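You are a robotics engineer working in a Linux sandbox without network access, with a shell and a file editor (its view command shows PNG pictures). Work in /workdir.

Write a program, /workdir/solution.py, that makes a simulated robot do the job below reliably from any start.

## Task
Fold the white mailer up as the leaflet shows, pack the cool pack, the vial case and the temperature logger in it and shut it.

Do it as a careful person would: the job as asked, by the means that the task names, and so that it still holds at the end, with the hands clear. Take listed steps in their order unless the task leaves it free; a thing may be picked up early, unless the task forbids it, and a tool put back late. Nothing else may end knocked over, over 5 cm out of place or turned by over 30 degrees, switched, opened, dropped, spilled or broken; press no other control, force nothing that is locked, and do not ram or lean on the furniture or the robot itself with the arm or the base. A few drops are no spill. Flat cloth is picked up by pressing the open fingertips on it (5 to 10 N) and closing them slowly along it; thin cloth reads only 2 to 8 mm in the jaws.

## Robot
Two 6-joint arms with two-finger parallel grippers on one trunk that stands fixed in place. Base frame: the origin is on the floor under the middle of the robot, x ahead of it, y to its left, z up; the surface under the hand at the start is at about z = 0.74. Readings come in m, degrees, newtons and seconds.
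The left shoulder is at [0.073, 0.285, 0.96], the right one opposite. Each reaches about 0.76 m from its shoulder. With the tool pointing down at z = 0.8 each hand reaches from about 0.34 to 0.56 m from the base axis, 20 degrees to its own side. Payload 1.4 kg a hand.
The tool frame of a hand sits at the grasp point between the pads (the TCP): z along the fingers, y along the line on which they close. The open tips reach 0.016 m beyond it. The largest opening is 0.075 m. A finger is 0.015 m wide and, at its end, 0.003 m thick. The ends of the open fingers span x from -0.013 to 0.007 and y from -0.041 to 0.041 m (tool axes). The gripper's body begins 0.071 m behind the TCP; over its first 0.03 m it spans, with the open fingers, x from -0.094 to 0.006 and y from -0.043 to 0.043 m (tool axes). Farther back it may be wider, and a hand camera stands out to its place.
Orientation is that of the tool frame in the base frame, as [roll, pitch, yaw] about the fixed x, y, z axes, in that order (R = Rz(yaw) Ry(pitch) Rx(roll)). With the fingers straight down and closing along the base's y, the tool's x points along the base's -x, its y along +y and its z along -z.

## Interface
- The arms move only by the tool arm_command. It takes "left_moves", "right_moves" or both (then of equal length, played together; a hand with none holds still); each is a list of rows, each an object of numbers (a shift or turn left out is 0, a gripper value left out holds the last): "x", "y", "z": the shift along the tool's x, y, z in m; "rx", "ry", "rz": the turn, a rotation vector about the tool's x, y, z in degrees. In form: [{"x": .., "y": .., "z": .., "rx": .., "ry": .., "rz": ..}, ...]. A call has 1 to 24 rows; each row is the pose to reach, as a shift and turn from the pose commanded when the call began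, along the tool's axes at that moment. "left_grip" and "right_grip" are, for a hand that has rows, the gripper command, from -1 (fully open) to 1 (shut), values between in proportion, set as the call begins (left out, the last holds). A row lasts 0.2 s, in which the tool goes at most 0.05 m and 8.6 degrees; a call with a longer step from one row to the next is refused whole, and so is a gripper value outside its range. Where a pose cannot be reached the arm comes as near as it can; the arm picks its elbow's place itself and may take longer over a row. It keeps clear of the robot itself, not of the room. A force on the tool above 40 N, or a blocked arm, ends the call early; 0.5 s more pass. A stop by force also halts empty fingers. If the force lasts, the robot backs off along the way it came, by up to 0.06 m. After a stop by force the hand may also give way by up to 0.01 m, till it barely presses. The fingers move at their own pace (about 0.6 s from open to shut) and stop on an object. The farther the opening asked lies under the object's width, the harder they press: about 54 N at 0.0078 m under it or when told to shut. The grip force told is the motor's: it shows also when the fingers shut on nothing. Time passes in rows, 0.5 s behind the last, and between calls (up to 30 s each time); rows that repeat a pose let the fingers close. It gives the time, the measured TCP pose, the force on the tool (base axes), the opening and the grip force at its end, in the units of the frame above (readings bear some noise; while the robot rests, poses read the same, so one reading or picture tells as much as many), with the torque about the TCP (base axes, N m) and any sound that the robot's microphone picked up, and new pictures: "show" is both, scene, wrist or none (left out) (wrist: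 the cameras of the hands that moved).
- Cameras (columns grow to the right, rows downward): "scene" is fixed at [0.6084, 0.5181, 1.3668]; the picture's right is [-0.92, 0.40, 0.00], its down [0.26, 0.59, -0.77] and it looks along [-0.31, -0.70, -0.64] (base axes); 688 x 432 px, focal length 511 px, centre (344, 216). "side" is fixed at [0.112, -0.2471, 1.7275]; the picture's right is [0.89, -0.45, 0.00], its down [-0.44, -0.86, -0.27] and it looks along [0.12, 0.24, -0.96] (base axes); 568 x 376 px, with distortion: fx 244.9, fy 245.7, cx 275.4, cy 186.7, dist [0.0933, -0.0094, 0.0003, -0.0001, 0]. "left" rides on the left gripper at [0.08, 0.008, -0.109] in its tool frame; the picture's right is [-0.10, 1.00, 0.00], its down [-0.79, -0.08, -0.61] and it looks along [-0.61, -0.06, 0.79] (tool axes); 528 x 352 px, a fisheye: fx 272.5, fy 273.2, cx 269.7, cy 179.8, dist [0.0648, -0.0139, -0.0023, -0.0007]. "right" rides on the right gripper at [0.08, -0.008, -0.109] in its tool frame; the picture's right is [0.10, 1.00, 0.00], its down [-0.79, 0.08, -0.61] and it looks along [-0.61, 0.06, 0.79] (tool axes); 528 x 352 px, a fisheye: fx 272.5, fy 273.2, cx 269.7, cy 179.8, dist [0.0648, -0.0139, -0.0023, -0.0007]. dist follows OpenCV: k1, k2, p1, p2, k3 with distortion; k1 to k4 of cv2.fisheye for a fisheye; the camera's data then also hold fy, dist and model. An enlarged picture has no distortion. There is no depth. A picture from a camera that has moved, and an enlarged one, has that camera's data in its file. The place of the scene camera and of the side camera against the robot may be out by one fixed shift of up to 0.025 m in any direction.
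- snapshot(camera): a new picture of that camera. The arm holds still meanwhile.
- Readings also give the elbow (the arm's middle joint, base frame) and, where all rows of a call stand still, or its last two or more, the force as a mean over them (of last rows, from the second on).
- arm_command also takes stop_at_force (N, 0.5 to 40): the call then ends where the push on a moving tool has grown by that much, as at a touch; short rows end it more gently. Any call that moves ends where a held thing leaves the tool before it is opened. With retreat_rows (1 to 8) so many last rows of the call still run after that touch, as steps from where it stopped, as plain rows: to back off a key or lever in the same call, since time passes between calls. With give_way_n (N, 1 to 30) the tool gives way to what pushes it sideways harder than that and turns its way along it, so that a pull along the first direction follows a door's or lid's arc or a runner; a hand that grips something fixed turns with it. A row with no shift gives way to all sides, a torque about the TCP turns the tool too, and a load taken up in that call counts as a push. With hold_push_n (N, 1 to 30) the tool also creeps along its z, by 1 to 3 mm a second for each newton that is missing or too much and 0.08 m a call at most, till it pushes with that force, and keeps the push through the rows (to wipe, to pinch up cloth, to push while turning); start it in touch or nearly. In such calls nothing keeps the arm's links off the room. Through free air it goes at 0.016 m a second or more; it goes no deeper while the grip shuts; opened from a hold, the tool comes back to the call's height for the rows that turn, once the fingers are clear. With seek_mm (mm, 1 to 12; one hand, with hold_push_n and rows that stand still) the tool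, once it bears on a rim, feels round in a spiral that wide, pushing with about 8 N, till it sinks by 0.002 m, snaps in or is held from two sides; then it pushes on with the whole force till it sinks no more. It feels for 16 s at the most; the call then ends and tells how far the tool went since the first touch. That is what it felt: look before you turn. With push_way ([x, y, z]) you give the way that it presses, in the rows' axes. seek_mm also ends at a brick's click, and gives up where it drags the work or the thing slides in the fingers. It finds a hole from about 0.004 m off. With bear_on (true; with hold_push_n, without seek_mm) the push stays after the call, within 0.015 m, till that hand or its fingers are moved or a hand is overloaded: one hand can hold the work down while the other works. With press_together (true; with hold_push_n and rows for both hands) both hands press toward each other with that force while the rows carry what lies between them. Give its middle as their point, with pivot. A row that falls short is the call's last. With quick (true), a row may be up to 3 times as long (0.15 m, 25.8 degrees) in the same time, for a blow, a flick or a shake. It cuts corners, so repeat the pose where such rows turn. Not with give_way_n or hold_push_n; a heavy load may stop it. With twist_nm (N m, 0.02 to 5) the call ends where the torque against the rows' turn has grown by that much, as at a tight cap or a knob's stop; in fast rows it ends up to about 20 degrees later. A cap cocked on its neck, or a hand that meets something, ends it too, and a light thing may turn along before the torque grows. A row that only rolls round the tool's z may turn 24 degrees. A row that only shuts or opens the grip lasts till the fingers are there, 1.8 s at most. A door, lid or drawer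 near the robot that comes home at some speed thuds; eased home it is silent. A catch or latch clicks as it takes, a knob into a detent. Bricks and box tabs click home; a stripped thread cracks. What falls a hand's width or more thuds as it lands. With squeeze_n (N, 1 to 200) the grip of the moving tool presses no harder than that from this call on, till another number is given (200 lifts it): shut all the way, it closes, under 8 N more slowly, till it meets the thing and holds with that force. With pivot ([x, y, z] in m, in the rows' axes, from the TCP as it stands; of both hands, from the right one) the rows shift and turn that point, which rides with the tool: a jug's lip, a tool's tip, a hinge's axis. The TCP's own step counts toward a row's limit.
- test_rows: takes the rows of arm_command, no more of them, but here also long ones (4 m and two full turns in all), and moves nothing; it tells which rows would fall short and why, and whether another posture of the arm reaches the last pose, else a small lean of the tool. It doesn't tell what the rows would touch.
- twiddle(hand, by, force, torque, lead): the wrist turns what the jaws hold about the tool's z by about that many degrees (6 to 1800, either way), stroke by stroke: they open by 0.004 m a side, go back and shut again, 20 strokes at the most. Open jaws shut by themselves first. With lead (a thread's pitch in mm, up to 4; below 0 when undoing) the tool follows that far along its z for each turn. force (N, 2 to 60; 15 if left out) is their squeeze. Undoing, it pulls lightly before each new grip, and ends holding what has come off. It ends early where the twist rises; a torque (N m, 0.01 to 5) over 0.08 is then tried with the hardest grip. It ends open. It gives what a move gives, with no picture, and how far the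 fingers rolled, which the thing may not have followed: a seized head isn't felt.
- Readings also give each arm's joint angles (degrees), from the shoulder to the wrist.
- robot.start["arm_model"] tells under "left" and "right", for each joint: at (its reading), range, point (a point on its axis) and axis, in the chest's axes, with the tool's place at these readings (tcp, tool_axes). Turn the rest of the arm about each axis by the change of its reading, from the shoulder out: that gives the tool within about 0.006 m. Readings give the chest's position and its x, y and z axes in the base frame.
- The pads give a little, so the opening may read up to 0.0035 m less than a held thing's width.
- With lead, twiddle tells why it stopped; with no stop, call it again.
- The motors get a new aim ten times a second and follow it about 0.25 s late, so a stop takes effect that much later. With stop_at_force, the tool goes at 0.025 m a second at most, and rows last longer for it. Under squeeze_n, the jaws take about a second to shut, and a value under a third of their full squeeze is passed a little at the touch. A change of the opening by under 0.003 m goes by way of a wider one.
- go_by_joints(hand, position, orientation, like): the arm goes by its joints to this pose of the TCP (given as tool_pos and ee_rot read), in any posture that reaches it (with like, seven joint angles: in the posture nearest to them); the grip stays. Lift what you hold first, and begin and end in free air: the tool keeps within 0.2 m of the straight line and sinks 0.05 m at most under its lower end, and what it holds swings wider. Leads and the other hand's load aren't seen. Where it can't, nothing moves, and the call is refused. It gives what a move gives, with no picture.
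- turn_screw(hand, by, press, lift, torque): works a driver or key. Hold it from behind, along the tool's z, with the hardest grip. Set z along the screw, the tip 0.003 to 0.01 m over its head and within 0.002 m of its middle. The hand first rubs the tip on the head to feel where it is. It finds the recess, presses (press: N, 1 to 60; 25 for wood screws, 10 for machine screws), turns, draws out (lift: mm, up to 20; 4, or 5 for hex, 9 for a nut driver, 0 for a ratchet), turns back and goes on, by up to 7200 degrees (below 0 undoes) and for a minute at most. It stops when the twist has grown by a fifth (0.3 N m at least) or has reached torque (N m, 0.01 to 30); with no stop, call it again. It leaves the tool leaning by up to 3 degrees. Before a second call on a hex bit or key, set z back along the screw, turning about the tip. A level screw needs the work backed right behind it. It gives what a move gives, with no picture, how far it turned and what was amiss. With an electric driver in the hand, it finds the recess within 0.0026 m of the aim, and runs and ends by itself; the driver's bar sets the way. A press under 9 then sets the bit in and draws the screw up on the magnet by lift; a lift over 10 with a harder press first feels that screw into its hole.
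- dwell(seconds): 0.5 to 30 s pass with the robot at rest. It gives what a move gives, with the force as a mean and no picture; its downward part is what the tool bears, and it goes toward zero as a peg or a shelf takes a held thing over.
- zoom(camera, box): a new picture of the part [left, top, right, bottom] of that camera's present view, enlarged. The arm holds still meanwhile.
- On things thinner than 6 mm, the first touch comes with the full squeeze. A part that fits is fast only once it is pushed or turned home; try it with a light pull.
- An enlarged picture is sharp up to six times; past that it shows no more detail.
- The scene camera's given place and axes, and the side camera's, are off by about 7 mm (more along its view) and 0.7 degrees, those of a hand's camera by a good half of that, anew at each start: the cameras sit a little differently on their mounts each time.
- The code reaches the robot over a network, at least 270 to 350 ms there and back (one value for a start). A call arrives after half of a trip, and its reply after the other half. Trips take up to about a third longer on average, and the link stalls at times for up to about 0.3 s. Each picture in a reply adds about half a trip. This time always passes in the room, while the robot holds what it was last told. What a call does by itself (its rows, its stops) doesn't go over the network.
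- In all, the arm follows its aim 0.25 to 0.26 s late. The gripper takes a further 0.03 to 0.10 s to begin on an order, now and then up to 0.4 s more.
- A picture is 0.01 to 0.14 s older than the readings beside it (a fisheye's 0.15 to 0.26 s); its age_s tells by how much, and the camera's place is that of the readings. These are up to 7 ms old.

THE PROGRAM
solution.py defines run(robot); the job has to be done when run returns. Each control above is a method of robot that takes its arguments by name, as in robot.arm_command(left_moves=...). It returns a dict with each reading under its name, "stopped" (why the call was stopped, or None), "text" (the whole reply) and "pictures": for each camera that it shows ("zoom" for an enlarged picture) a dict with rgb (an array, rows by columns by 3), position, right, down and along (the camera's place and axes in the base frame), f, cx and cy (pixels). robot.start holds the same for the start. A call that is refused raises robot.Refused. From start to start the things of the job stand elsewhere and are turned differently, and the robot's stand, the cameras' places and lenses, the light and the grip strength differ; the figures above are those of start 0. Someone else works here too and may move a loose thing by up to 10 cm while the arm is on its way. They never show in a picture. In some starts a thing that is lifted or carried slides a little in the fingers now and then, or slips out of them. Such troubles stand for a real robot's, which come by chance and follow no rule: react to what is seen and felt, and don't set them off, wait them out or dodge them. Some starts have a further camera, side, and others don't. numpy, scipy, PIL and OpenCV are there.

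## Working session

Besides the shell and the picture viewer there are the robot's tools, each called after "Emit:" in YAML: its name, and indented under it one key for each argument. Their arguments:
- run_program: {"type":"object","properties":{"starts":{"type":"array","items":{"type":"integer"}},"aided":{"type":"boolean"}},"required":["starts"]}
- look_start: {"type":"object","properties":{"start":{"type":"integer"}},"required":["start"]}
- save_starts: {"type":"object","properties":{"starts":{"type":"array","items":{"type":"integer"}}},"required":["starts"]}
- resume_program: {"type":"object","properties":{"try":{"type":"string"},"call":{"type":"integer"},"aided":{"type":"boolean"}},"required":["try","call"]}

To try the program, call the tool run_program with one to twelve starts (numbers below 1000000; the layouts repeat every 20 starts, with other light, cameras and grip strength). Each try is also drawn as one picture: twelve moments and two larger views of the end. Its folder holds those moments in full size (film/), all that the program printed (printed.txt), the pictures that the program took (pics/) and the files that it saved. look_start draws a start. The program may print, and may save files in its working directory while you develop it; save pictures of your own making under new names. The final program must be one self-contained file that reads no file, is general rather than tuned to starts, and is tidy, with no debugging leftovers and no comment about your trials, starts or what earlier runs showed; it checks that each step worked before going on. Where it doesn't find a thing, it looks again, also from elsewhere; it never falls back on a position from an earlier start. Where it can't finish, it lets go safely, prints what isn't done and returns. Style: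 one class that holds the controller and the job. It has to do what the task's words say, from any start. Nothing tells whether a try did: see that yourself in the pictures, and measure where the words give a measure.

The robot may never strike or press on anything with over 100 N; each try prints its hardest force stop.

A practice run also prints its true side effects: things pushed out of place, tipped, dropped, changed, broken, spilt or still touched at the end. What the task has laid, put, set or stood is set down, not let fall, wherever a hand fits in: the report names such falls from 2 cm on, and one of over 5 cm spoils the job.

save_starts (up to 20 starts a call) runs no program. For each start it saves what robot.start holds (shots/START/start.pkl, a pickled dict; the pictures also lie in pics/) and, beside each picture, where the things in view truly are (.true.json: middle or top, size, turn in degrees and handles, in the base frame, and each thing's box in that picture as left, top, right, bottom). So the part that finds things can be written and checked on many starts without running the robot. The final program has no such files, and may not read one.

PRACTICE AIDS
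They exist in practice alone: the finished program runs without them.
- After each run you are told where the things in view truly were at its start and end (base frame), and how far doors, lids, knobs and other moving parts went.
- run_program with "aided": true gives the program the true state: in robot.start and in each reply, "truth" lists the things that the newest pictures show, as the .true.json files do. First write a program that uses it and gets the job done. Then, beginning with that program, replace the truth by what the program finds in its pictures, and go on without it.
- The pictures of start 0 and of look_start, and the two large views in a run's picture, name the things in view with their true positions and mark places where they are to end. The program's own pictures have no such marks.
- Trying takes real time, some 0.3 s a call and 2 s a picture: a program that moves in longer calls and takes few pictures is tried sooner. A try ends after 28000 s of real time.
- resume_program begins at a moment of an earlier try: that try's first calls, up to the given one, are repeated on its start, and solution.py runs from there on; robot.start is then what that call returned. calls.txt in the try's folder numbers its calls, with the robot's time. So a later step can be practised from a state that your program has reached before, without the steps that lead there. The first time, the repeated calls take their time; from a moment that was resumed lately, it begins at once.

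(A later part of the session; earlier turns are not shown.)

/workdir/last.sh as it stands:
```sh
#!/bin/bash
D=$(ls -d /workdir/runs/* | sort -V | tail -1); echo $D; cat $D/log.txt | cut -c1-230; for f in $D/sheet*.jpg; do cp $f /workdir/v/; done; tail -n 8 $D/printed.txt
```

Emit:
run_program:
  starts: [9]
  aided: true

```text
start 9: the program ran to its end; ended at 38 s after 30 calls; force stops 0; side effects: sm box lid is still touched; picture: runs/011_start9/film.png
truly, at the start (base frame, m): white mailer middle [0.355, 0.002, 0.741], turned -94.0 degrees; cool pack middle [0.512, 0.362, 0.748], turned 169.0 degrees; white mailer inside top [0.359, 0.002, 0.743], turned -94.0 degrees; vial case middle [0.294, -0.297, 0.749], turned 171.0 degrees; temperature logger middle [0.497, -0.34, 0.748], turned 153.0 degrees; white mailer left front ear middle [0.284, 0.12, 0.741], turned to -0.0 degrees (shut 90.0, open 0.0); white mailer left outer wall middle [0.364, 0.125, 0.741], turned to -0.0 degrees (shut 90.0, open 0.0); white mailer left wall top middle [0.367, 0.157, 0.741], turned to -0.0 degrees (shut 90.0, open 0.0); white mailer left inner wall middle [0.369, 0.189, 0.741], turned to -0.0 degrees (shut 90.0, open 0.0); white mailer front wall middle [0.275, 0.008, 0.741], turned to 0.0 degrees (shut 90.0, open 0.0); white mailer right wall top middle [0.344, -0.153, 0.741], turned to -0.0 degrees (shut 90.0, open 0.0); white mailer right inner wall middle [0.342, -0.185, 0.741], turned to -0.0 degrees (shut 90.0, open 0.0); white mailer right outer wall middle [0.346, -0.121, 0.741], turned to -0.0 degrees (shut 90.0, open 0.0); white mailer right front ear middle [0.268, -0.104, 0.741], turned to -0.0 degrees (shut 90.0, open 0.0);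 white mailer left back ear middle [0.443, 0.108, 0.741], turned to 0.0 degrees (shut 90.0, open 0.0); white mailer right back ear middle [0.427, -0.116, 0.741], turned to 0.0 degrees (shut 90.0, open 0.0)
truly, at the end (base frame, m): white mailer middle [0.355, 0.002, 0.742], turned -94.0 degrees; cool pack middle [0.512, 0.362, 0.748], turned 169.0 degrees; white mailer inside top [0.359, 0.002, 0.743], turned -94.0 degrees; vial case middle [0.294, -0.297, 0.749], turned 171.0 degrees; temperature logger middle [0.497, -0.34, 0.748], turned 153.0 degrees; white mailer lid middle [0.515, -0.01, 0.741], turned to 0.0 degrees (shut 90.0, open 0.0); white mailer back wall middle [0.436, -0.004, 0.741], turned to -0.0 degrees (shut 90.0, open 0.0); white mailer front wall middle [0.275, 0.008, 0.742], turned to 0.0 degrees (shut 90.0, open 0.0); white mailer tuck flap middle [0.591, -0.015, 0.742], turned to 0.0 degrees (shut 90.0, open 0.0); white mailer right lid wing middle [0.508, -0.113, 0.742], turned to 0.1 degrees (shut 90.0, open 0.0); white mailer right front ear middle [0.268, -0.104, 0.742], turned to -0.0 degrees (shut 90.0, open 0.0); white mailer left lid wing middle [0.523, 0.093, 0.742], turned to 0.1 degrees (shut 90.0, open 0.0); white mailer right back ear middle [0.427, -0.116, 0.742], turned to 0.1 degrees (shut 90.0, open 0.0); white mailer left back ear middle [0.443, 0.108, 0.742], turned to 0.1 degrees (shut 90.0, open 0.0); white mailer right outer wall middle [0.346, -0.121, 0.742], turned to -0.0 degrees (shut 90.0, open 0.0); white mailer right wall top middle [0.344, -0.153, 0.742], turned to 0.0 degrees (shut 90.0, open 0.0)
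truly, parts that move: white mailer left front ear turns from 90 (shut) to 0 (open) degrees: -0 at the start, -0 to -0 on the way, -0 at the end; white mailer left outer wall turns from 90 (shut) to 0 (open) degrees: -0 at the start, -0 to -0 on the way, -0 at the end; white mailer left wall top turns from 90 (shut) to 0 (open) degrees: -0 at the start, -0 to -0 on the way, -0 at the end; white mailer left inner wall turns from 90 (shut) to 0 (open) degrees: -0 at the start, -0 to -0 on the way, -0 at the end; white mailer front wall turns from 90 (shut) to 0 (open) degrees: 0 at the start, 0 to 0 on the way, 0 at the end; white mailer right wall top turns from 90 (shut) to 0 (open) degrees: -0 at the start, -0 to -0 on the way, 0 at the end; white mailer right inner wall turns from 90 (shut) to 0 (open) degrees: -0 at the start, -0 to -0 on the way, -0 at the end; white mailer right outer wall turns from 90 (shut) to 0 (open) degrees: -0 at the start, -0 to -0 on the way, -0 at the end
```

```bash
/workdir/last.sh
```

```text
/workdir/runs/011_start9
LIMIT left [35.  70.6 14.7 84.8 96.6 34. ] 0.003988897893379046
LIMIT left [35.3 72.2 14.5 81.1 97.5 34.1] 0.018863525989694555
5 above | l [151.1 -11.3  12.7] e[-0.3 -0.5  1.4] f[-0.1 -0.5 -0.7] r [ -97.3 -129.   126.1] e[-1.2  1.2  1. ] f[0.6 0.8 0.7] | pos=[0, 0, 1, 0, 0]
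LIMIT left [35.4 92.8  1.3 74.9 97.5 34.2] 4.066200875516172e-07
LIMIT left [35.4 92.8  1.3 74.9 97.5 34.2] 1.6311911246349426e-07
LIMIT left [35.4 92.8  1.3 74.9 97.5 34.2] 1.6263243088070083e-07
6 press | l [149.2  -8.8   4.7] e[ 3.  -1.5 20.7] f[-3.8  2.6  5.9] | pos=[0, 0, 2, 0, 0]
  NOTE ['right hand out of reach, approached as far as the arm can: row 5 (row 5: the arm would meet the other arm; short by 0.016 m and 0.0 degrees)']
  STOP None
  NOTE ['right hand out of reach, approached as far as the arm can: row 1 (row 1: the arm would meet the other arm; short by 0.026 m and 0.0 degrees)']
  STOP None
  NOTE ['right hand out of reach, approached as far as the arm can: row 1 (row 1: the arm would meet the other arm; short by 0.021 m and 0.0 degrees)']
  STOP None
  NOTE ['right hand out of reach, approached as far as the arm can: row 1 (row 1: the arm would meet the other arm; short by 0.021 m and 0.0 degrees)']
  STOP None
10 above | r [-110.6  -44.1   57.6] e[0. 0. 0.] f[ 0.6 -1.1 -0.2] | pos=[0, 0, 2, 0, 0]
  NOTE ['right hand out of reach, approached as far as the arm can: row 1 (row 1: the arm would meet the other arm; short by 0.029 m and 0.0 degrees)']
  STOP None
11 down 0 | r [-110.6  -44.1   57.6] e[0. 0. 0.] f[ 0.1 -1.7 -0.3] | pos=[0, 0, 2, 0, 0]
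  NOTE ['right hand out of reach, approached as far as the arm can: row 1 (row 1: the arm would meet the other arm; short by 0.029 m and 0.0 degrees)']
  STOP None
12 push -108 | r [-110.6  -44.1   57.6] e[0. 0. 0.] f[-0.5 -0.9 -0.3] | pos=[0, 0, 2, 0, 0]
  NOTE ['right hand out of reach, approached as far as the arm can: row 1 (row 1: the arm would meet the other arm; short by 0.021 m and 0.0 degrees)']
  STOP None
13 push -100 | r [-111.1  -43.8   57.6] e[0. 0. 0.] f[-0.6 -0.4 -0.4] | pos=[0, 0, 2, 0, 0]
GAP 4
  NOTE ['right hand out of reach, approached as far as the arm can: row 1 (row 1: the arm would meet the other arm; short by 0.021 m and 0.0 degrees)']
  STOP None
14 push -92 | r [-111.1  -43.8   57.6] e[0. 0. 0.] f[-0.4 -0.4  0.4] | pos=[0, 0, 2, 0, 0]
GAP 1
  NOTE ['right hand out of reach, approached as far as the arm can: row 1 (row 1: the arm would meet the other arm; short by 0.021 m and 0.0 degrees)']
  STOP None
15 push -85 | r [-111.2  -44.1   57.1] e[0. 0. 0.] f[ 0.5 -1.   0. ] | pos=[0, 0, 2, 0, 0]
16 PIC pushed pos=[0, 0, 2, 0, 0]
GAP 0
  NOTE ['right hand out of reach, approached as far as the arm can: row 1 (row 1: the arm would meet the other arm; short by 0.021 m and 0.0 degrees)']
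  STOP None
17 lift -85 3 | r [-111.2  -44.1   57.1] e[0. 0. 0.] f[-1.2 -1.2  0.7] | pos=[0, 0, 2, 0, 0]
GAP -1
  NOTE ['right hand out of reach, approached as far as the arm can: row 1 (row 1: the arm would meet the other arm; short by 0.03 m and 0.0 degrees)']
  STOP None
18 lift -85 7 | r [-111.2  -44.1   57.1] e[0. 0. 0.] f[ 0.5 -0.6 -0.1] | pos=[0, 0, 2, 0, 0]
GAP -2
  NOTE ['right hand out of reach, approached as far as the arm can: row 1 (row 1: the arm would meet the other arm; short by 0.027 m and 0.0 degrees)']
  STOP None
19 lift -85 12 | r [-111.2  -44.1   57.1] e[0. 0. 0.] f[-0.4 -1.1 -0.3] | pos=[0, 0, 2, 0, 0]
20 PIC lift pos=[0, 0, 2, 0, 0]
GAP -3
  NOTE ['right hand out of reach, approached as far as the arm can: row 1 (row 1: the arm would meet the other arm; short by 0.024 m and 0.0 degrees)']
  STOP None
21 lift -85 18 | r [-111.2  -44.1   57.1] e[0. 0. 0.] f[-0.6 -0.2  1.1] | pos=[0, 0, 2, 0, 0]
GAP -3
  NOTE ['right hand out of reach, approached as far as the arm can: row 1 (row 1: the arm would meet the other arm; short by 0.022 m and 0.0 degrees)']
  STOP None
22 lift -85 24 | r [-111.   -43.5   57.4] e[0. 0. 0.] f[ 0.1 -1.6 -0.3] | pos=[0, 0, 2, 0, 0]
GAP -4
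  NOTE ['right hand out of reach, approached as far as the arm can: row 1 (row 1: the arm would meet the other arm; short by 0.023 m and 0.0 degrees)']
  STOP None
23 lift -80 30 | r [-110.7  -43.6   57.5] e[0. 0. 0.] f[-0.4 -1.2 -0.6] | pos=[0, 0, 2, 0, 0]
24 PIC lift pos=[0, 0, 2, 0, 0]
GAP -6
  NOTE ['right hand out of reach, approached as far as the arm can: row 1 (row 1: the arm would meet the other arm; short by 0.025 m and 0.0 degrees)']
  STOP None
25 lift -70 32 | r [-110.7  -43.6   57.5] e[0. 0. 0.] f[ 0.3 -0.2 -0.3] | pos=[0, 0, 2, 0, 0]
GAP -7
  NOTE ['right hand out of reach, approached as far as the arm can: row 1 (row 1: the arm would meet the other arm; short by 0.03 m and 0.0 degrees)']
  STOP None
26 lift -60 32 | r [-110.7  -43.6   57.5] e[0. 0. 0.] f[-0.2 -0.2 -0.3] | pos=[0, 0, 2, 0, 0]
GAP -6
  NOTE ['right hand out of reach, approached as far as the arm can: row 1 (row 1: the arm would meet the other arm; short by 0.022 m and 0.0 degrees)']
  STOP None
27 lift -52 32 | r [-110.7  -43.6   57.5] e[0. 0. 0.] f[-0.3 -0.7  0.1] | pos=[0, 0, 2, 0, 0]
28 PIC up pos=[0, 0, 2, 0, 0]
  NOTE ['right hand out of reach, approached as far as the arm can: row 1 (row 1: the arm would meet the other arm; short by 0.029 m and 0.0 degrees)']
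  STOP None
29 release | r [-110.7  -43.6   57.5] e[0. 0. 0.] f[ 0.  -1.5  0.3] | pos=[0, 0, 2, 0, 0]
30 PIC released pos=[0, 0, 2, 0, 0]
calls 30
```

View /workdir/v/sheet0.jpg

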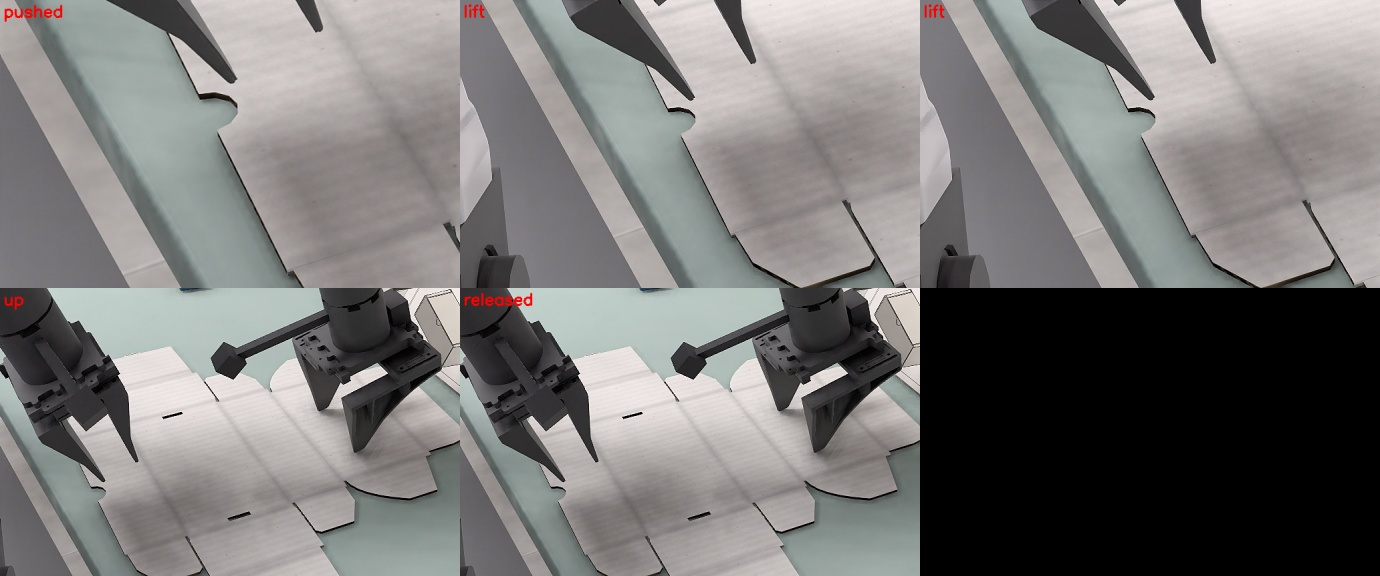

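```bash
cd /workdir; ls; cat dev.py; cat solution.py
```

```text
__pycache__
body.py
cal9.pkl
calib.py
cam.py
dev.py
geo.py
kin.py
last.sh
model.py
pics
poses.json
rect.py
runs
shots
solution.py
start0
t1.py
t2.py
t3.py
t4.py
t5.py
t6.py
t7.py
t8.py
t9.py
top.py
v
x9.pkl
import numpy as np, cv2, pickle, json, sys
from calib import *
import body
np.set_printoptions(precision=1,suppress=True,linewidth=200)
H=('left','right')
TIP=np.array([-1,0,16.])
SHORT={'front wall':'F','back wall':'B','lid':'lid','tuck flap':'tuck'}
for s_ in ('left','right'):
    for n,k in (('front ear','fe'),('back ear','be'),('outer wall','o'),('wall top','t'),('inner wall','i'),('lid wing','w')): SHORT[s_+' '+n]=s_[0].upper()+k
class Dev:
    def __init__(s,robot,start=9,state=None):
        s.robot=robot; s.r=robot.start; s.out=open('log.txt','w'); s.n=0; s.ims=[]
        st=pickle.load(open(f'/workdir/shots/{start}/start.pkl','rb')); s.sc=st['pictures']['scene']
        X=pickle.load(open(f'/workdir/x{start}.pkl','rb'))
        s.arm={h:Arm(st['arm_model'][h],h) for h in H}
        for h in H: s.arm[h].x=X[h]
        s.q={h:joints(s.r,h) for h in H}
        x,y,a=json.load(open('/workdir/poses.json'))[str(start)]
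        s.F=T([x,y,0.74],rz(np.degrees(a))); s.sc=moved(s.sc,fit_cam(s.sc,(x,y,a))[0])
        s.ang={}; s.w={h:s.r[h+'_gripper_width']*1000 for h in H}
        if state: s.q,s.F=pickle.load(open(state,'rb'))
    def log(s,*a): print(*a,file=s.out,flush=True)
    def P(s,p,R,at=TIP):
        R=s.F[:3,:3]@R
        return T(s.F[:3,:3]@np.array(p)/1000+s.F[:3,3]-R@np.array(at)/1000,R)
    def aim(s,h): return s.arm[h].true(s.q[h])
    def now(s,h): return s.arm[h].true(joints(s.r,h))
    def where(s,h,at=TIP):
        M=np.linalg.inv(s.F)@s.now(h); return M[:3,3]*1000+M[:3,:3]@at
    def go(s,step=0.03,turn=7,hold=0,**kw):
        tg={h:kw.pop(h) for h in H if h in kw}
        tg={h:(v if isinstance(v,list) else [v]) for h,v in tg.items()}
        path={h:[] for h in tg}; cur={h:s.aim(h) for h in tg}
        for k in range(max(map(len,tg.values()))):
            nx={h:v[min(k,len(v)-1)] for h,v in tg.items()}
            n=1
            for h in tg:
                d=diff(cur[h],nx[h]); n=max(n,int(np.ceil(np.linalg.norm(d[:3])/1000/step)),int(np.ceil(np.linalg.norm(d[3:])/turn)))
            for h in tg: path[h]+=[interp(cur[h],nx[h],(i+1)/n) for i in range(n)]
            cur=nx
        Q={}
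        for h in tg:
            path[h]+=[cur[h]]*hold; q=s.q[h]; Q[h]=[]; a=s.arm[h]
            for G in path[h]:
                q,e=a.solve(G,q)
                if e>1e-3 or np.any(q<a.K.lim[:,0]) or np.any(q>a.K.lim[:,1]):
                    s.log('LIMIT',h,np.degrees(q),e); q=np.clip(q,a.K.lim[:,0]+0.01,a.K.lim[:,1]-0.01)
                Q[h].append(q)
        N=len(Q[h])
        for k in H:
            if k+'_grip' in kw: s.w[k]=(1-kw[k+'_grip'])*37.5
        g=min(body.gap(*[body.arm_spheres(s.arm[k].K,Q[k][i] if k in Q else s.q[k],k,s.w[k]) for k in H]) for i in range(N))
        if g<0.008: s.log('GAP',round(g*1000))
        g=min(body.platform_gap(body.arm_spheres(s.arm[k].K,q,k,s.w[k])) for k in Q for q in Q[k])
        if g<0.008: s.log('PLATFORM',round(g*1000))
        for i in range(0,N,24):
            a={}
            for h in tg:
                K=s.arm[h].K; A=np.linalg.inv(K.fk(s.q[h])); a[h+'_moves']=[]
                for q in Q[h][i:i+24]:
                    D=A@K.fk(q); a[h+'_moves'].append(dict(zip(('x','y','z','rx','ry','rz'),map(float,np.r_[D[:3,3],np.degrees(rlog(D[:3,:3]))]))))
            s.r=s.robot.arm_command(**a,**kw); s.n+=1
            for h in tg: s.q[h]=Q[h][i:i+24][-1]
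            extra=[k+': '+str(v) for k,v in s.r.items() if not (k in('t','text','stopped','truth','pictures') or k.startswith(('left_','right_','chest')) or 'allow a turn' in k)]
            if extra: s.log('  NOTE',extra)
            if s.r['stopped'] or any('reach' in e for e in extra):
                s.log('  STOP',s.r['stopped'])
                for h in tg: s.q[h]=joints(s.r,h)
                break
        return s.r
    def to(s,h,G,n=2,**kw):
        s.go(**{h:G},hold=1,**kw)
        for _ in range(n):
            E=G@np.linalg.inv(s.now(h))
            if np.linalg.norm(diff(G,s.now(h))[:3])<0.7: break
            A=s.aim(h); A[:3,3]+=(G[:3,3]-s.now(h)[:3,3])*0.8; s.go(**{h:A},hold=1)
    def grip(s,**g):
        s.go(**{h:s.aim(h) for h in g},hold=2,**{h+'_grip':float(np.clip(1-2*w/75,-1,1)) for h,w in g.items()})
    def angles(s,r=None):
        out={}
        for t in (r or s.r).get('truth',[]):
            if 'now' in t: out[SHORT[t['name'][13:]]]=t['now']
            elif t['name']=='white mailer':
                c=np.linalg.inv(s.F)@np.r_[t['centre'],1]; out['pos']=[round(c[0]*1000),round(c[1]*1000),round(c[2]*1000),round(t['yaw']+90-np.degrees(np.arctan2(s.F[1,0],s.F[0,0]))),t['tilt']]
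        s.ang=out
        return ' '.join(f'{k}={v}' for k,v in sorted(out.items()) if k=='pos' or abs(v)>0.5)
    def show(s,name,hands=H,at=TIP):
        s.log(s.n,name,'|',*[f'{h[0]} {s.where(h,at)} e{diff(s.aim(h),s.now(h))[:3]} f{np.array(s.r[h+"_wrist_force"])}' for h in hands],'|',s.angles())
    def pic(s,name,c=(30,0,30),size=130,cam='scene'):
        if cam=='scene':
            q=project(s.sc,(s.F@np.r_[np.array(c)/1000,1])[:3]); w=size; hh=size*0.628
            r=s.robot.zoom(camera='scene',box=[float(max(0,q[0]-w)),float(max(0,q[1]-hh)),float(q[0]+w),float(q[1]+hh)]); im=r['pictures']['zoom']['rgb']
        else:
            r=s.robot.snapshot(camera=cam); im=cv2.resize(r['pictures'][cam]['rgb'],(688,432))
        s.n+=1
        im=np.clip((im[:,:,::-1]/255.)**0.8*255,0,255).astype(np.uint8).copy()
        cv2.putText(im,name,(5,25),0,0.8,(0,0,255),2); s.ims.append(im)
        s.log(s.n,'PIC',name,s.angles(r))
        s.sheet()
    def sheet(s):
        for j in range(0,len(s.ims),12):
            I=s.ims[j:j+12]; k=2 if len(I)<=4 else 3
            I=[cv2.resize(i,(1380//k,866//k),interpolation=cv2.INTER_AREA) for i in I]
            while len(I)%k: I.append(0*I[0])
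            cv2.imwrite('sheet%d.jpg'%(j//12),np.vstack([np.hstack(I[i:i+k]) for i in range(0,len(I),k)]))
    def save(s): pickle.dump((s.q,s.F),open('state.pkl','wb')); s.log('calls',s.n)
import sys; sys.path.insert(0,'/workdir')
from dev import *
def run(robot):
    d=Dev(robot)
    RL=ry(-15)@DOWN
    t=np.radians(20)
    RR=ori([np.sin(t),0,-np.cos(t)],[0,-1,0])
    s=-np.sign(RR[0,1]); at=np.array([-1,s*15,16])
    d.go(right=d.P([-110,-130,120],RR,at),right_grip=1-2*30/75)
    d.go(left=d.P([150,-10,120],RL),left_grip=-1)
    d.to('left',d.P([150,-10,12],RL)); d.show('above')
    d.go(left=d.P([150,-10,-10],RL),hold=2); d.show('press',['left'])
    d.go(right=d.P([-110,-30,50],RR,at))
    d.to('right',d.P([-116,-30,8],RR,at)); d.show('above',['right'],at)
    for w in (0,):
        d.go(right=d.P([-116,-30,w],RR,at),hold=2); d.show('down %d'%w,['right'],at)
    for u in (-108,-100,-92,-85):
        d.go(right=d.P([u,-30,0],RR,at),hold=1); d.show('push %d'%u,['right'],at)
    d.pic('pushed',(-110,-30,10),50)
    for u,w in ((-85,3),(-85,7),(-85,12),(-85,18),(-85,24),(-80,30),(-70,32),(-60,32),(-52,32)):
        d.go(right=d.P([u,-30,w],RR,at),hold=1); d.show('lift %d %d'%(u,w),['right'],at)
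        if w in (12,30): d.pic('lift',(-110,-30,10),70)
    d.pic('up')
    d.go(right=d.P([-110,-30,32],RR,at),hold=1); d.show('release',['right'],at)
    d.pic('released')
    d.save()
```

```bash
cd /workdir; cat kin.py calib.py body.py model.py cam.py; cat last.sh; cat poses.json
```

```text
import numpy as np
from scipy.spatial.transform import Rotation as Rot
def rv(v): return Rot.from_rotvec(v).as_matrix()
def rlog(R): return Rot.from_matrix(R).as_rotvec()
def T(p,R):
    M=np.eye(4); M[:3,:3]=R; M[:3,3]=p; return M
def axrot(a,t):
    K=np.array([[0,-a[2],a[1]],[a[2],0,-a[0]],[-a[1],a[0],0]])
    return np.eye(3)+np.sin(t)*K+(1-np.cos(t))*K@K
IDX=[0,1,3,4,5,6]
class Kin:
    def __init__(s,m):
        s.q0=np.radians(m['at'])[IDX]; s.lim=np.radians(m['range'])[IDX]
        s.pt=np.array(m['point'])[IDX]+[0,0,0.96]; s.ax=np.array(m['axis'])[IDX]; s.ax/=np.linalg.norm(s.ax,axis=1)[:,None]
        s.T0=T(np.array(m['tcp'])+[0,0,0.96],Rot.from_matrix(np.array(m['tool_axes']).T).as_matrix())
    def chain(s,q):
        M=np.eye(4); P=[];A=[];Ms=[]
        for p,a,d in zip(s.pt,s.ax,q-s.q0):
            P.append(M[:3,:3]@p+M[:3,3]); A.append(M[:3,:3]@a)
            R=axrot(a,d); M=M@T(p-R@p,R); Ms.append(M)
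        return M@s.T0,np.array(P),np.array(A),Ms
    def fk(s,q): return s.chain(q)[0]
    def jac(s,q):
        M,P,A,_=s.chain(q)
        return M,np.vstack([np.cross(A,M[:3,3]-P).T,A.T])
    def ik(s,G,q=None,clip=False):
        q=(s.q0 if q is None else q).copy()
        for _ in range(60):
            M,J=s.jac(q); e=np.r_[G[:3,3]-M[:3,3],rlog(G[:3,:3]@M[:3,:3].T)*0.2]; J[3:]*=0.2
            if np.linalg.norm(e)<1e-5: break
            d=np.linalg.solve(J.T@J+1e-5*np.eye(6),J.T@e); q+=d*min(1,0.3/np.abs(d).max())
            if clip: q=np.clip(q,s.lim[:,0],s.lim[:,1])
        return q,np.linalg.norm(e)
def ori(z,x):
    z=np.array(z,float); z/=np.linalg.norm(z); x=np.array(x,float); x-=z*(x@z); x/=np.linalg.norm(x)
    return np.stack([x,np.cross(z,x),z],1)
DOWN=np.diag([-1.,1,-1])
def rz(d): return axrot([0,0,1],np.radians(d))
def ry(d): return axrot([0,1,0],np.radians(d))
def rx(d): return axrot([1,0,0],np.radians(d))
def read(r,h): return T(r[h+'_tool_pos'],Rot.from_euler('xyz',r[h+'_ee_rot'],degrees=True).as_matrix())
def joints(r,h): return np.radians(r[h+'_joint angles'])[IDX]
def interp(A,B,t): return T(A[:3,3]+(B[:3,3]-A[:3,3])*t,A[:3,:3]@rv(rlog(A[:3,:3].T@B[:3,:3])*t))
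def diff(A,B): return np.r_[(B[:3,3]-A[:3,3])*1000,np.degrees(rlog(B[:3,:3]@A[:3,:3].T))]
import numpy as np
from kin import *
from model import *
from scipy.optimize import least_squares
def camT(p): return T(p['position'],Rot.from_matrix(np.array([p['right'],p['down'],p['along']]).T).as_matrix())
MOUNT={'left':T([0.0803,0.008,-0.1095],rv(np.radians([-28.44,-31.37,91.76]))),'right':T([0.0803,-0.0078,-0.109],rv(np.radians([-30.55,-27.71,81.08])))}
def tips(w): return np.array([[0.0055,-w/2-0.0015,0.015],[0.0055,w/2+0.0015,0.015]])
class Arm:
    def __init__(s,m,h):
        s.K=Kin(m); s.h=h; s.x=np.zeros(18)
    def mount(s): return MOUNT[s.h]@T(s.x[12:15],rv(s.x[15:18]))
    def sag(s,q):
        M,P,A,_=s.K.chain(q); c=M[:3,:3]@[-0.04,0,-0.11]+M[:3,3]
        t=np.array([A[j]@np.cross(c-P[j],[0,0,-1.]) for j in range(6)])
        return t*[0,0.012,0.012,0.085,0.06,0]
    def true(s,q): return T(s.x[6:9],rv(s.x[9:12]))@s.K.fk(q+s.x[:6]+s.sag(q))
    def solve(s,G,q):
        q1,e=s.K.ik(np.linalg.inv(T(s.x[6:9],rv(s.x[9:12])))@G,q+s.x[:6])
        return q1-s.x[:6]-s.sag(q1-s.x[:6]),e
PRIOR=np.r_[[0.01]*3,[0.04]*3,[0.003]*3,[0.006]*3,0.003,0.003,0.006,[0.007]*3]
def fit_arm(arm,obs,tipobs):
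    def f(x):
        arm.x=x; out=[x/PRIOR]; Cm=arm.mount()
        for q,o,L in obs:
            C=arm.true(q)@Cm
            out.append(L@np.r_[C[:3,3]-o[:3,3],rlog(C[:3,:3]@o[:3,:3].T)])
        for w,v in tipobs:
            Y=(tips(w)-Cm[:3,3])@Cm[:3,:3]; Y/=np.linalg.norm(Y,axis=1)[:,None]
            out.append((Y-v).ravel()/0.001)
        return np.concatenate(out)
    r=least_squares(f,arm.x,x_scale=PRIOR); arm.x=r.x
    return r.cost
def whiten(C): return np.linalg.inv(np.linalg.cholesky(C*0.2+np.diag([0.8e-3**2]*3+[0.003**2]*3)))
import numpy as np
from kin import *
def seg(a,b,r,n): return np.c_[np.linspace(a,b,n),np.full(n,r)]
def finger_pts(w,fine=True):
    P=[]
    for d in ([0,4,9,15,21,28,36,44,52,60,68,76,83] if fine else [0,15,28,44,58,70,83]):
        th=np.interp(d,[0,28,68],[3,7,24]); x0=np.interp(d,[0,50,60,70],[-8,-53,-70,-95]); x1=np.interp(d,[0,30],[5,7])
        for x in np.linspace(x0,x1,max(2,int((x1-x0)/(9 if fine else 16))+2)):
            for s in (-1,1):
                P.append([x,s*(w/2+th),16-d]); P.append([x,s*w/2,16-d])
    return np.array(P)/1000
def hand_spheres(h,w):
    F=finger_pts(w,False); S=[np.c_[F,np.zeros(len(F))]]
    for x in (-0.082,-0.044,-0.006): S.append(seg([x,-0.034,-0.080],[x,0.034,-0.080],0.013,5))
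    S.append(seg([-0.044,0,-0.11],[-0.044,0,-0.17],0.032,4))
    S.append(seg([-0.08,0,-0.11],[-0.08,0,-0.115],0.02,1))
    y=0.008 if h=='left' else -0.008
    S.append(seg([-0.02,0,-0.135],[0.085,y,-0.122],0.008,8)); S.append([[0.089,y,-0.121,0.022]])
    return np.vstack(S)
def arm_spheres(K,q,h,w):
    M,P,A,Ms=K.chain(q); S=hand_spheres(h,w); S[:,:3]=S[:,:3]@M[:3,:3].T+M[:3,3]
    c=M[:3,:3]@[-0.0433,0,-0.1668]+M[:3,3]
    up=np.cross(A[2],P[3]-P[2]); up/=np.linalg.norm(up); up*=np.sign(up[2])
    L=[seg(P[1],P[2],0.042,8),seg(P[2]+up*0.055,P[3],0.036,9),seg(P[3]-A[3]*0.02,P[3]+A[3]*0.02,0.038,2),seg(P[3],c,0.033,3),seg(c,c+(P[4]-c)/np.linalg.norm(P[4]-c)*0.06,0.033,3)]
    return np.vstack([S]+L)
def gap(A,B):
    return (np.linalg.norm(A[:,None,:3]-B[None,:,:3],axis=2)-A[:,None,3]-B[None,:,3]).min()
def platform_gap(S):
    S=S[np.r_[0:len(S)-25,len(S)-12:len(S)]]
    return (np.linalg.norm(np.maximum(0,np.maximum([-0.14,-0.43,0.80]-S[:,:3],S[:,:3]-[0.15,0.43,0.855])),axis=1)-S[:,3]).min()
import numpy as np, cv2
from scipy.spatial.transform import Rotation as Rot
from cam import project
HALF=[(-110,0),]
def outline():
    notch=[(-110+10.5*np.cos(a),10.5*np.sin(a)) for a in np.radians([0,30,60,90])]
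    h=notch+[(-110,91),(-108.5,91),(-107,113),(-93,138),(-59,138),(-55,134.5),(-55,91),(-51.5,91),(-51.5,93.4),(-52.7,100),(-52.7,153.5),(-48.3,153.5),(-48,159),(-45.7,216.5),(-10,216.5),(-8,219.5),
      (8,219.5),(10,216.5),(45.7,216.5),(48,159),(48.3,153.5),(52.7,153.5),(52.7,100),(51.5,93.4),(51.5,91),(55,91),(55,134.5),(59,138),(93,138),(107,113),(108.5,91),(110.4,91),(110.4,83),(113.5,83),(114.5,90),(119,100),(127,110),(138,120),(155.5,132.5),(186.5,132.5),(204,83),(210.5,83),(210.5,78),(241,78)]
    h+=[(241+22*np.sin(a),56+22*np.cos(a)) for a in np.radians([22.5,45,67.5,90])]
    h=np.array(h); return np.vstack([h,(h*[1,-1])[::-1][:-1]])/1000
OUT=outline()
def edge_samples(poly,step=0.006,minlen=0.012):
    P=[];N=[];I=[]
    area=np.sum(poly[:,0]*np.roll(poly[:,1],-1)-poly[:,1]*np.roll(poly[:,0],-1))
    for i,(a,b) in enumerate(zip(poly,np.roll(poly,-1,0))):
        L=np.linalg.norm(b-a)
        if L<minlen: continue
        d=(b-a)/L; n=np.array([d[1],-d[0]])*np.sign(area)
        for s in np.linspace(0.003,L-0.003,max(2,int(L/step))): P.append(a+d*s);N.append(n);I.append(i)
    return np.array(P),np.array(N),np.array(I)
EP,EN,EI=edge_samples(OUT)
def to_world(pose,P,z=0.743):
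    x,y,a=pose; c,s=np.cos(a),np.sin(a)
    return np.stack([x+c*P[...,0]-s*P[...,1],y+s*P[...,0]+c*P[...,1],0*P[...,0]+z],-1)
def moved(p,d):
    q=dict(p); R=Rot.from_rotvec(d[3:]).as_matrix()
    q['position']=np.asarray(p['position'])+d[:3]
    for k in ('right','down','along'): q[k]=R@p[k]
    return q
def cardness(rgb):
    f=cv2.GaussianBlur(rgb.astype(np.float32),(0,0),0.7)
    return np.log(f[...,0]+8)
def sample(im,q):
    q=q.astype(np.float32)
    return cv2.remap(im,q[...,0].reshape(-1,q.shape[-2]),q[...,1].reshape(-1,q.shape[-2]),cv2.INTER_LINEAR,borderMode=cv2.BORDER_REPLICATE).reshape(q.shape[:-1]+im.shape[2:])
def fit_cam(p,pose,coarse=True,prior=(0.02,0.1)):
    rgb=p['rgb']; H,W=rgb.shape[:2]
    X=to_world(pose,EP); X2=to_world(pose,EP+EN*0.001)
    im=cardness(rgb)
    dark=cv2.morphologyEx((cv2.GaussianBlur(rgb,(0,0),1).max(2)<0.0+np.percentile(rgb[...,1],90)*0.42).astype(np.uint8),cv2.MORPH_OPEN,np.ones((7,7)))
    dark=cv2.dilate(dark,np.ones((5,5))).astype(np.float32)
    d=np.zeros(6)
    def qn(d):
        c=moved(p,d); q=project(c,X); t=project(c,to_world(pose,EP+EN[:,::-1]*[1,-1]*0.001))-q
        n=t[:,::-1]*[1,-1]; n/=np.linalg.norm(n,axis=1)[:,None]
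        n*=np.sign(np.sum(n*(project(c,X2)-q),1))[:,None]
        return q,n
    if coarse:
        sm=cv2.GaussianBlur(im,(0,0),2.0); best=(-1e9,)
        g=np.arange(-45,46,3.)*p['f']/272; G=np.stack(np.meshgrid(g,g),-1).reshape(-1,2)
        for yaw in np.radians(np.arange(-8,9,2)):
            dd=np.r_[0,0,0,np.asarray(p['along'])*yaw]; q,n=qn(dd)
            Q=q[None]+G[:,None]
            ok=(Q[...,0]>3)&(Q[...,0]<W-4)&(Q[...,1]>3)&(Q[...,1]<H-4)&(sample(dark,Q)<0.5)
            s=(np.clip(sample(sm,Q-3*n)-sample(sm,Q+3*n),-0.2,0.25)*ok).sum(1); k=s.argmax()
            if s[k]>best[0]: best=(s[k],yaw,G[k])
        d[3:]=np.asarray(p['along'])*best[1]-np.asarray(p['down'])*best[2][0]/p['f']+np.asarray(p['right'])*best[2][1]/p['f']
    for it,r in enumerate([10,8,6,4,3,3,2,2]):
        q,n=qn(d); s=np.arange(-r-1,r+1.01,0.5)
        Q=q[:,None]+n[:,None]*s[None,:,None]
        v=sample(np.exp(im),Q); g=(v[:,:-2]-v[:,2:])/v.max(1)[:,None]; k=g[:,1:-1].argmax(1)+1; i=np.arange(len(k))
        a,b,c=g[i,k-1],g[i,k],g[i,k+1]
        off=s[k+1]+0.5*np.clip(0.5*(a-c)/(a-2*b+c-1e-9),-1,1)
        ok=(b>0.04)&(q[:,0]>3)&(q[:,0]<W-4)&(q[:,1]>3)&(q[:,1]<H-4)&(sample(dark,Q).max(1)<0.5)
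        J=np.stack([np.sum((project(moved(p,d+np.eye(6)[j]*1e-5),X)-q)*n,1)/1e-5 for j in range(6)],1)
        st=np.zeros(6); L=np.diag([1/prior[0]**2]*3+[1/prior[1]**2]*3)*4
        for _ in range(5):
            e=off-J@st; w=ok/(1+(e/(r*0.25))**2)**2
            st=np.linalg.solve((J.T*w)@J+L,(J.T*w)@off-L@d)
        d+=st
    e=off-J@st; inl=ok&(abs(e)<1)
    return d,inl,e,np.linalg.inv((J.T*w)@J+L)
def draw(p,pose,scale=2):
    im=cv2.resize(p['rgb'][:,:,::-1],None,fx=scale,fy=scale,interpolation=cv2.INTER_CUBIC)
    P,_,_=edge_samples(OUT,0.004,0.006)
    for q in project(p,to_world(pose,P)): cv2.circle(im,tuple(np.round((q+0.5)*scale-0.5).astype(int)),1,(0,0,255),-1)
    return im
def rays(p,q):
    q=np.asarray(q,float); x=(q[...,0]-p['cx'])/p['f']; y=(q[...,1]-p['cy'])/p.get('fy',p['f'])
    m=p.get('model')
    if m=='fisheye':
        td=np.hypot(x,y)+1e-12; th=td.copy(); k=p['dist']
        for _ in range(12): th=td/(1+k[0]*th**2+k[1]*th**4+k[2]*th**6+k[3]*th**8)
        v=np.stack([x/td*np.sin(th),y/td*np.sin(th),np.cos(th)],-1)
    else:
        v=np.stack([x,y,0*x+1],-1); v/=np.linalg.norm(v,axis=-1,keepdims=True)
    return v
def find_tip(p,guess):
    x0,y0=int(guess[0])-32,int(guess[1])-25
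    g=cv2.resize(p['rgb'][y0:y0+60,x0:x0+64,1].astype(np.float32),None,fx=4,fy=4,interpolation=cv2.INTER_CUBIC)
    lo=np.percentile(g[-40:],15); hi=np.percentile(g[:60],30)
    for _ in range(2):
        m=cv2.morphologyEx((g<(lo+hi)/2).astype(np.uint8),cv2.MORPH_OPEN,cv2.getStructuringElement(2,(9,9)))
        n,lab=cv2.connectedComponents(m); k=np.bincount(lab[-1],minlength=2)[1:].argmax()+1
        ys,xs=np.nonzero(lab==k); top=ys.min(); x=xs[ys<top+10].mean()
        hi=np.median(g[max(0,top-20):max(1,top-8),int(x)-8:int(x)+8]); lo=np.median(g[top+10:top+24,int(x)-4:int(x)+4])
    return np.array([x0+(x+0.5)/4-0.5,y0+top/4-0.5])
import numpy as np, cv2
def project(p,X):
    X=np.asarray(X,float)
    R=np.array([p['right'],p['down'],p['along']],float)
    Y=(X-np.asarray(p['position']))@R.T
    x=Y[...,0]/Y[...,2]; y=Y[...,1]/Y[...,2]
    m=p.get('model')
    if m=='fisheye':
        r=np.hypot(Y[...,0],Y[...,1])+1e-12; th=np.arctan2(r,Y[...,2]); k=p['dist']
        td=th*(1+k[0]*th**2+k[1]*th**4+k[2]*th**6+k[3]*th**8)
        x=Y[...,0]/r*td; y=Y[...,1]/r*td
    elif m=='radial':
        k1,k2,p1,p2,k3=p['dist']; r2=x*x+y*y; s=1+k1*r2+k2*r2**2+k3*r2**3
        x,y=x*s+2*p1*x*y+p2*(r2+2*x*x), y*s+p1*(r2+2*y*y)+2*p2*x*y
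    return np.stack([p['f']*x+p['cx'],p.get('fy',p['f'])*y+p['cy']],-1)
#!/bin/bash
D=$(ls -d /workdir/runs/* | sort -V | tail -1); echo $D; cat $D/log.txt | cut -c1-230; for f in $D/sheet*.jpg; do cp $f /workdir/v/; done; tail -n 8 $D/printed.txt
{"0": [0.287, -0.175, 0.5793821274354314], "1": [0.376, -0.155, 0.05749053448331232], "2": [0.269, -0.108, 0.43691601018101345], "3": [0.283, -0.104, 0.15573349858721608], "4": [0.292, 0.051, 0.20943951023931956], "5": [0.264, 0.006, 0.07181871218451108], "6": [0.377, 0.053, -0.2617993877991494], "7": [0.306, -0.063, -0.21944735775616153], "8": [0.47, -0.135, 0.11012951673739124], "9": [0.355, 0.002, -0.07402715891255873], "10": [0.374, -0.055, 0.13962634015954636], "11": [0.38, -0.052, 0.43691601018101345], "12": [0.38, -0.086, 0.17453292519943295], "13": [0.328, 0.032, 0.17453292519943295], "14": [0.247, -0.056, 0.021527774214961548], "15": [0.471, 0.053, 0.47123889803846897], "16": [0.269, 0.066, 0.0454232794215772], "17": [0.369, -0.084, -0.2513590869843447], "18": [0.432, -0.085, 0.40803050793021844], "19": [0.434, -0.129, 0.21892781203435163]}
```

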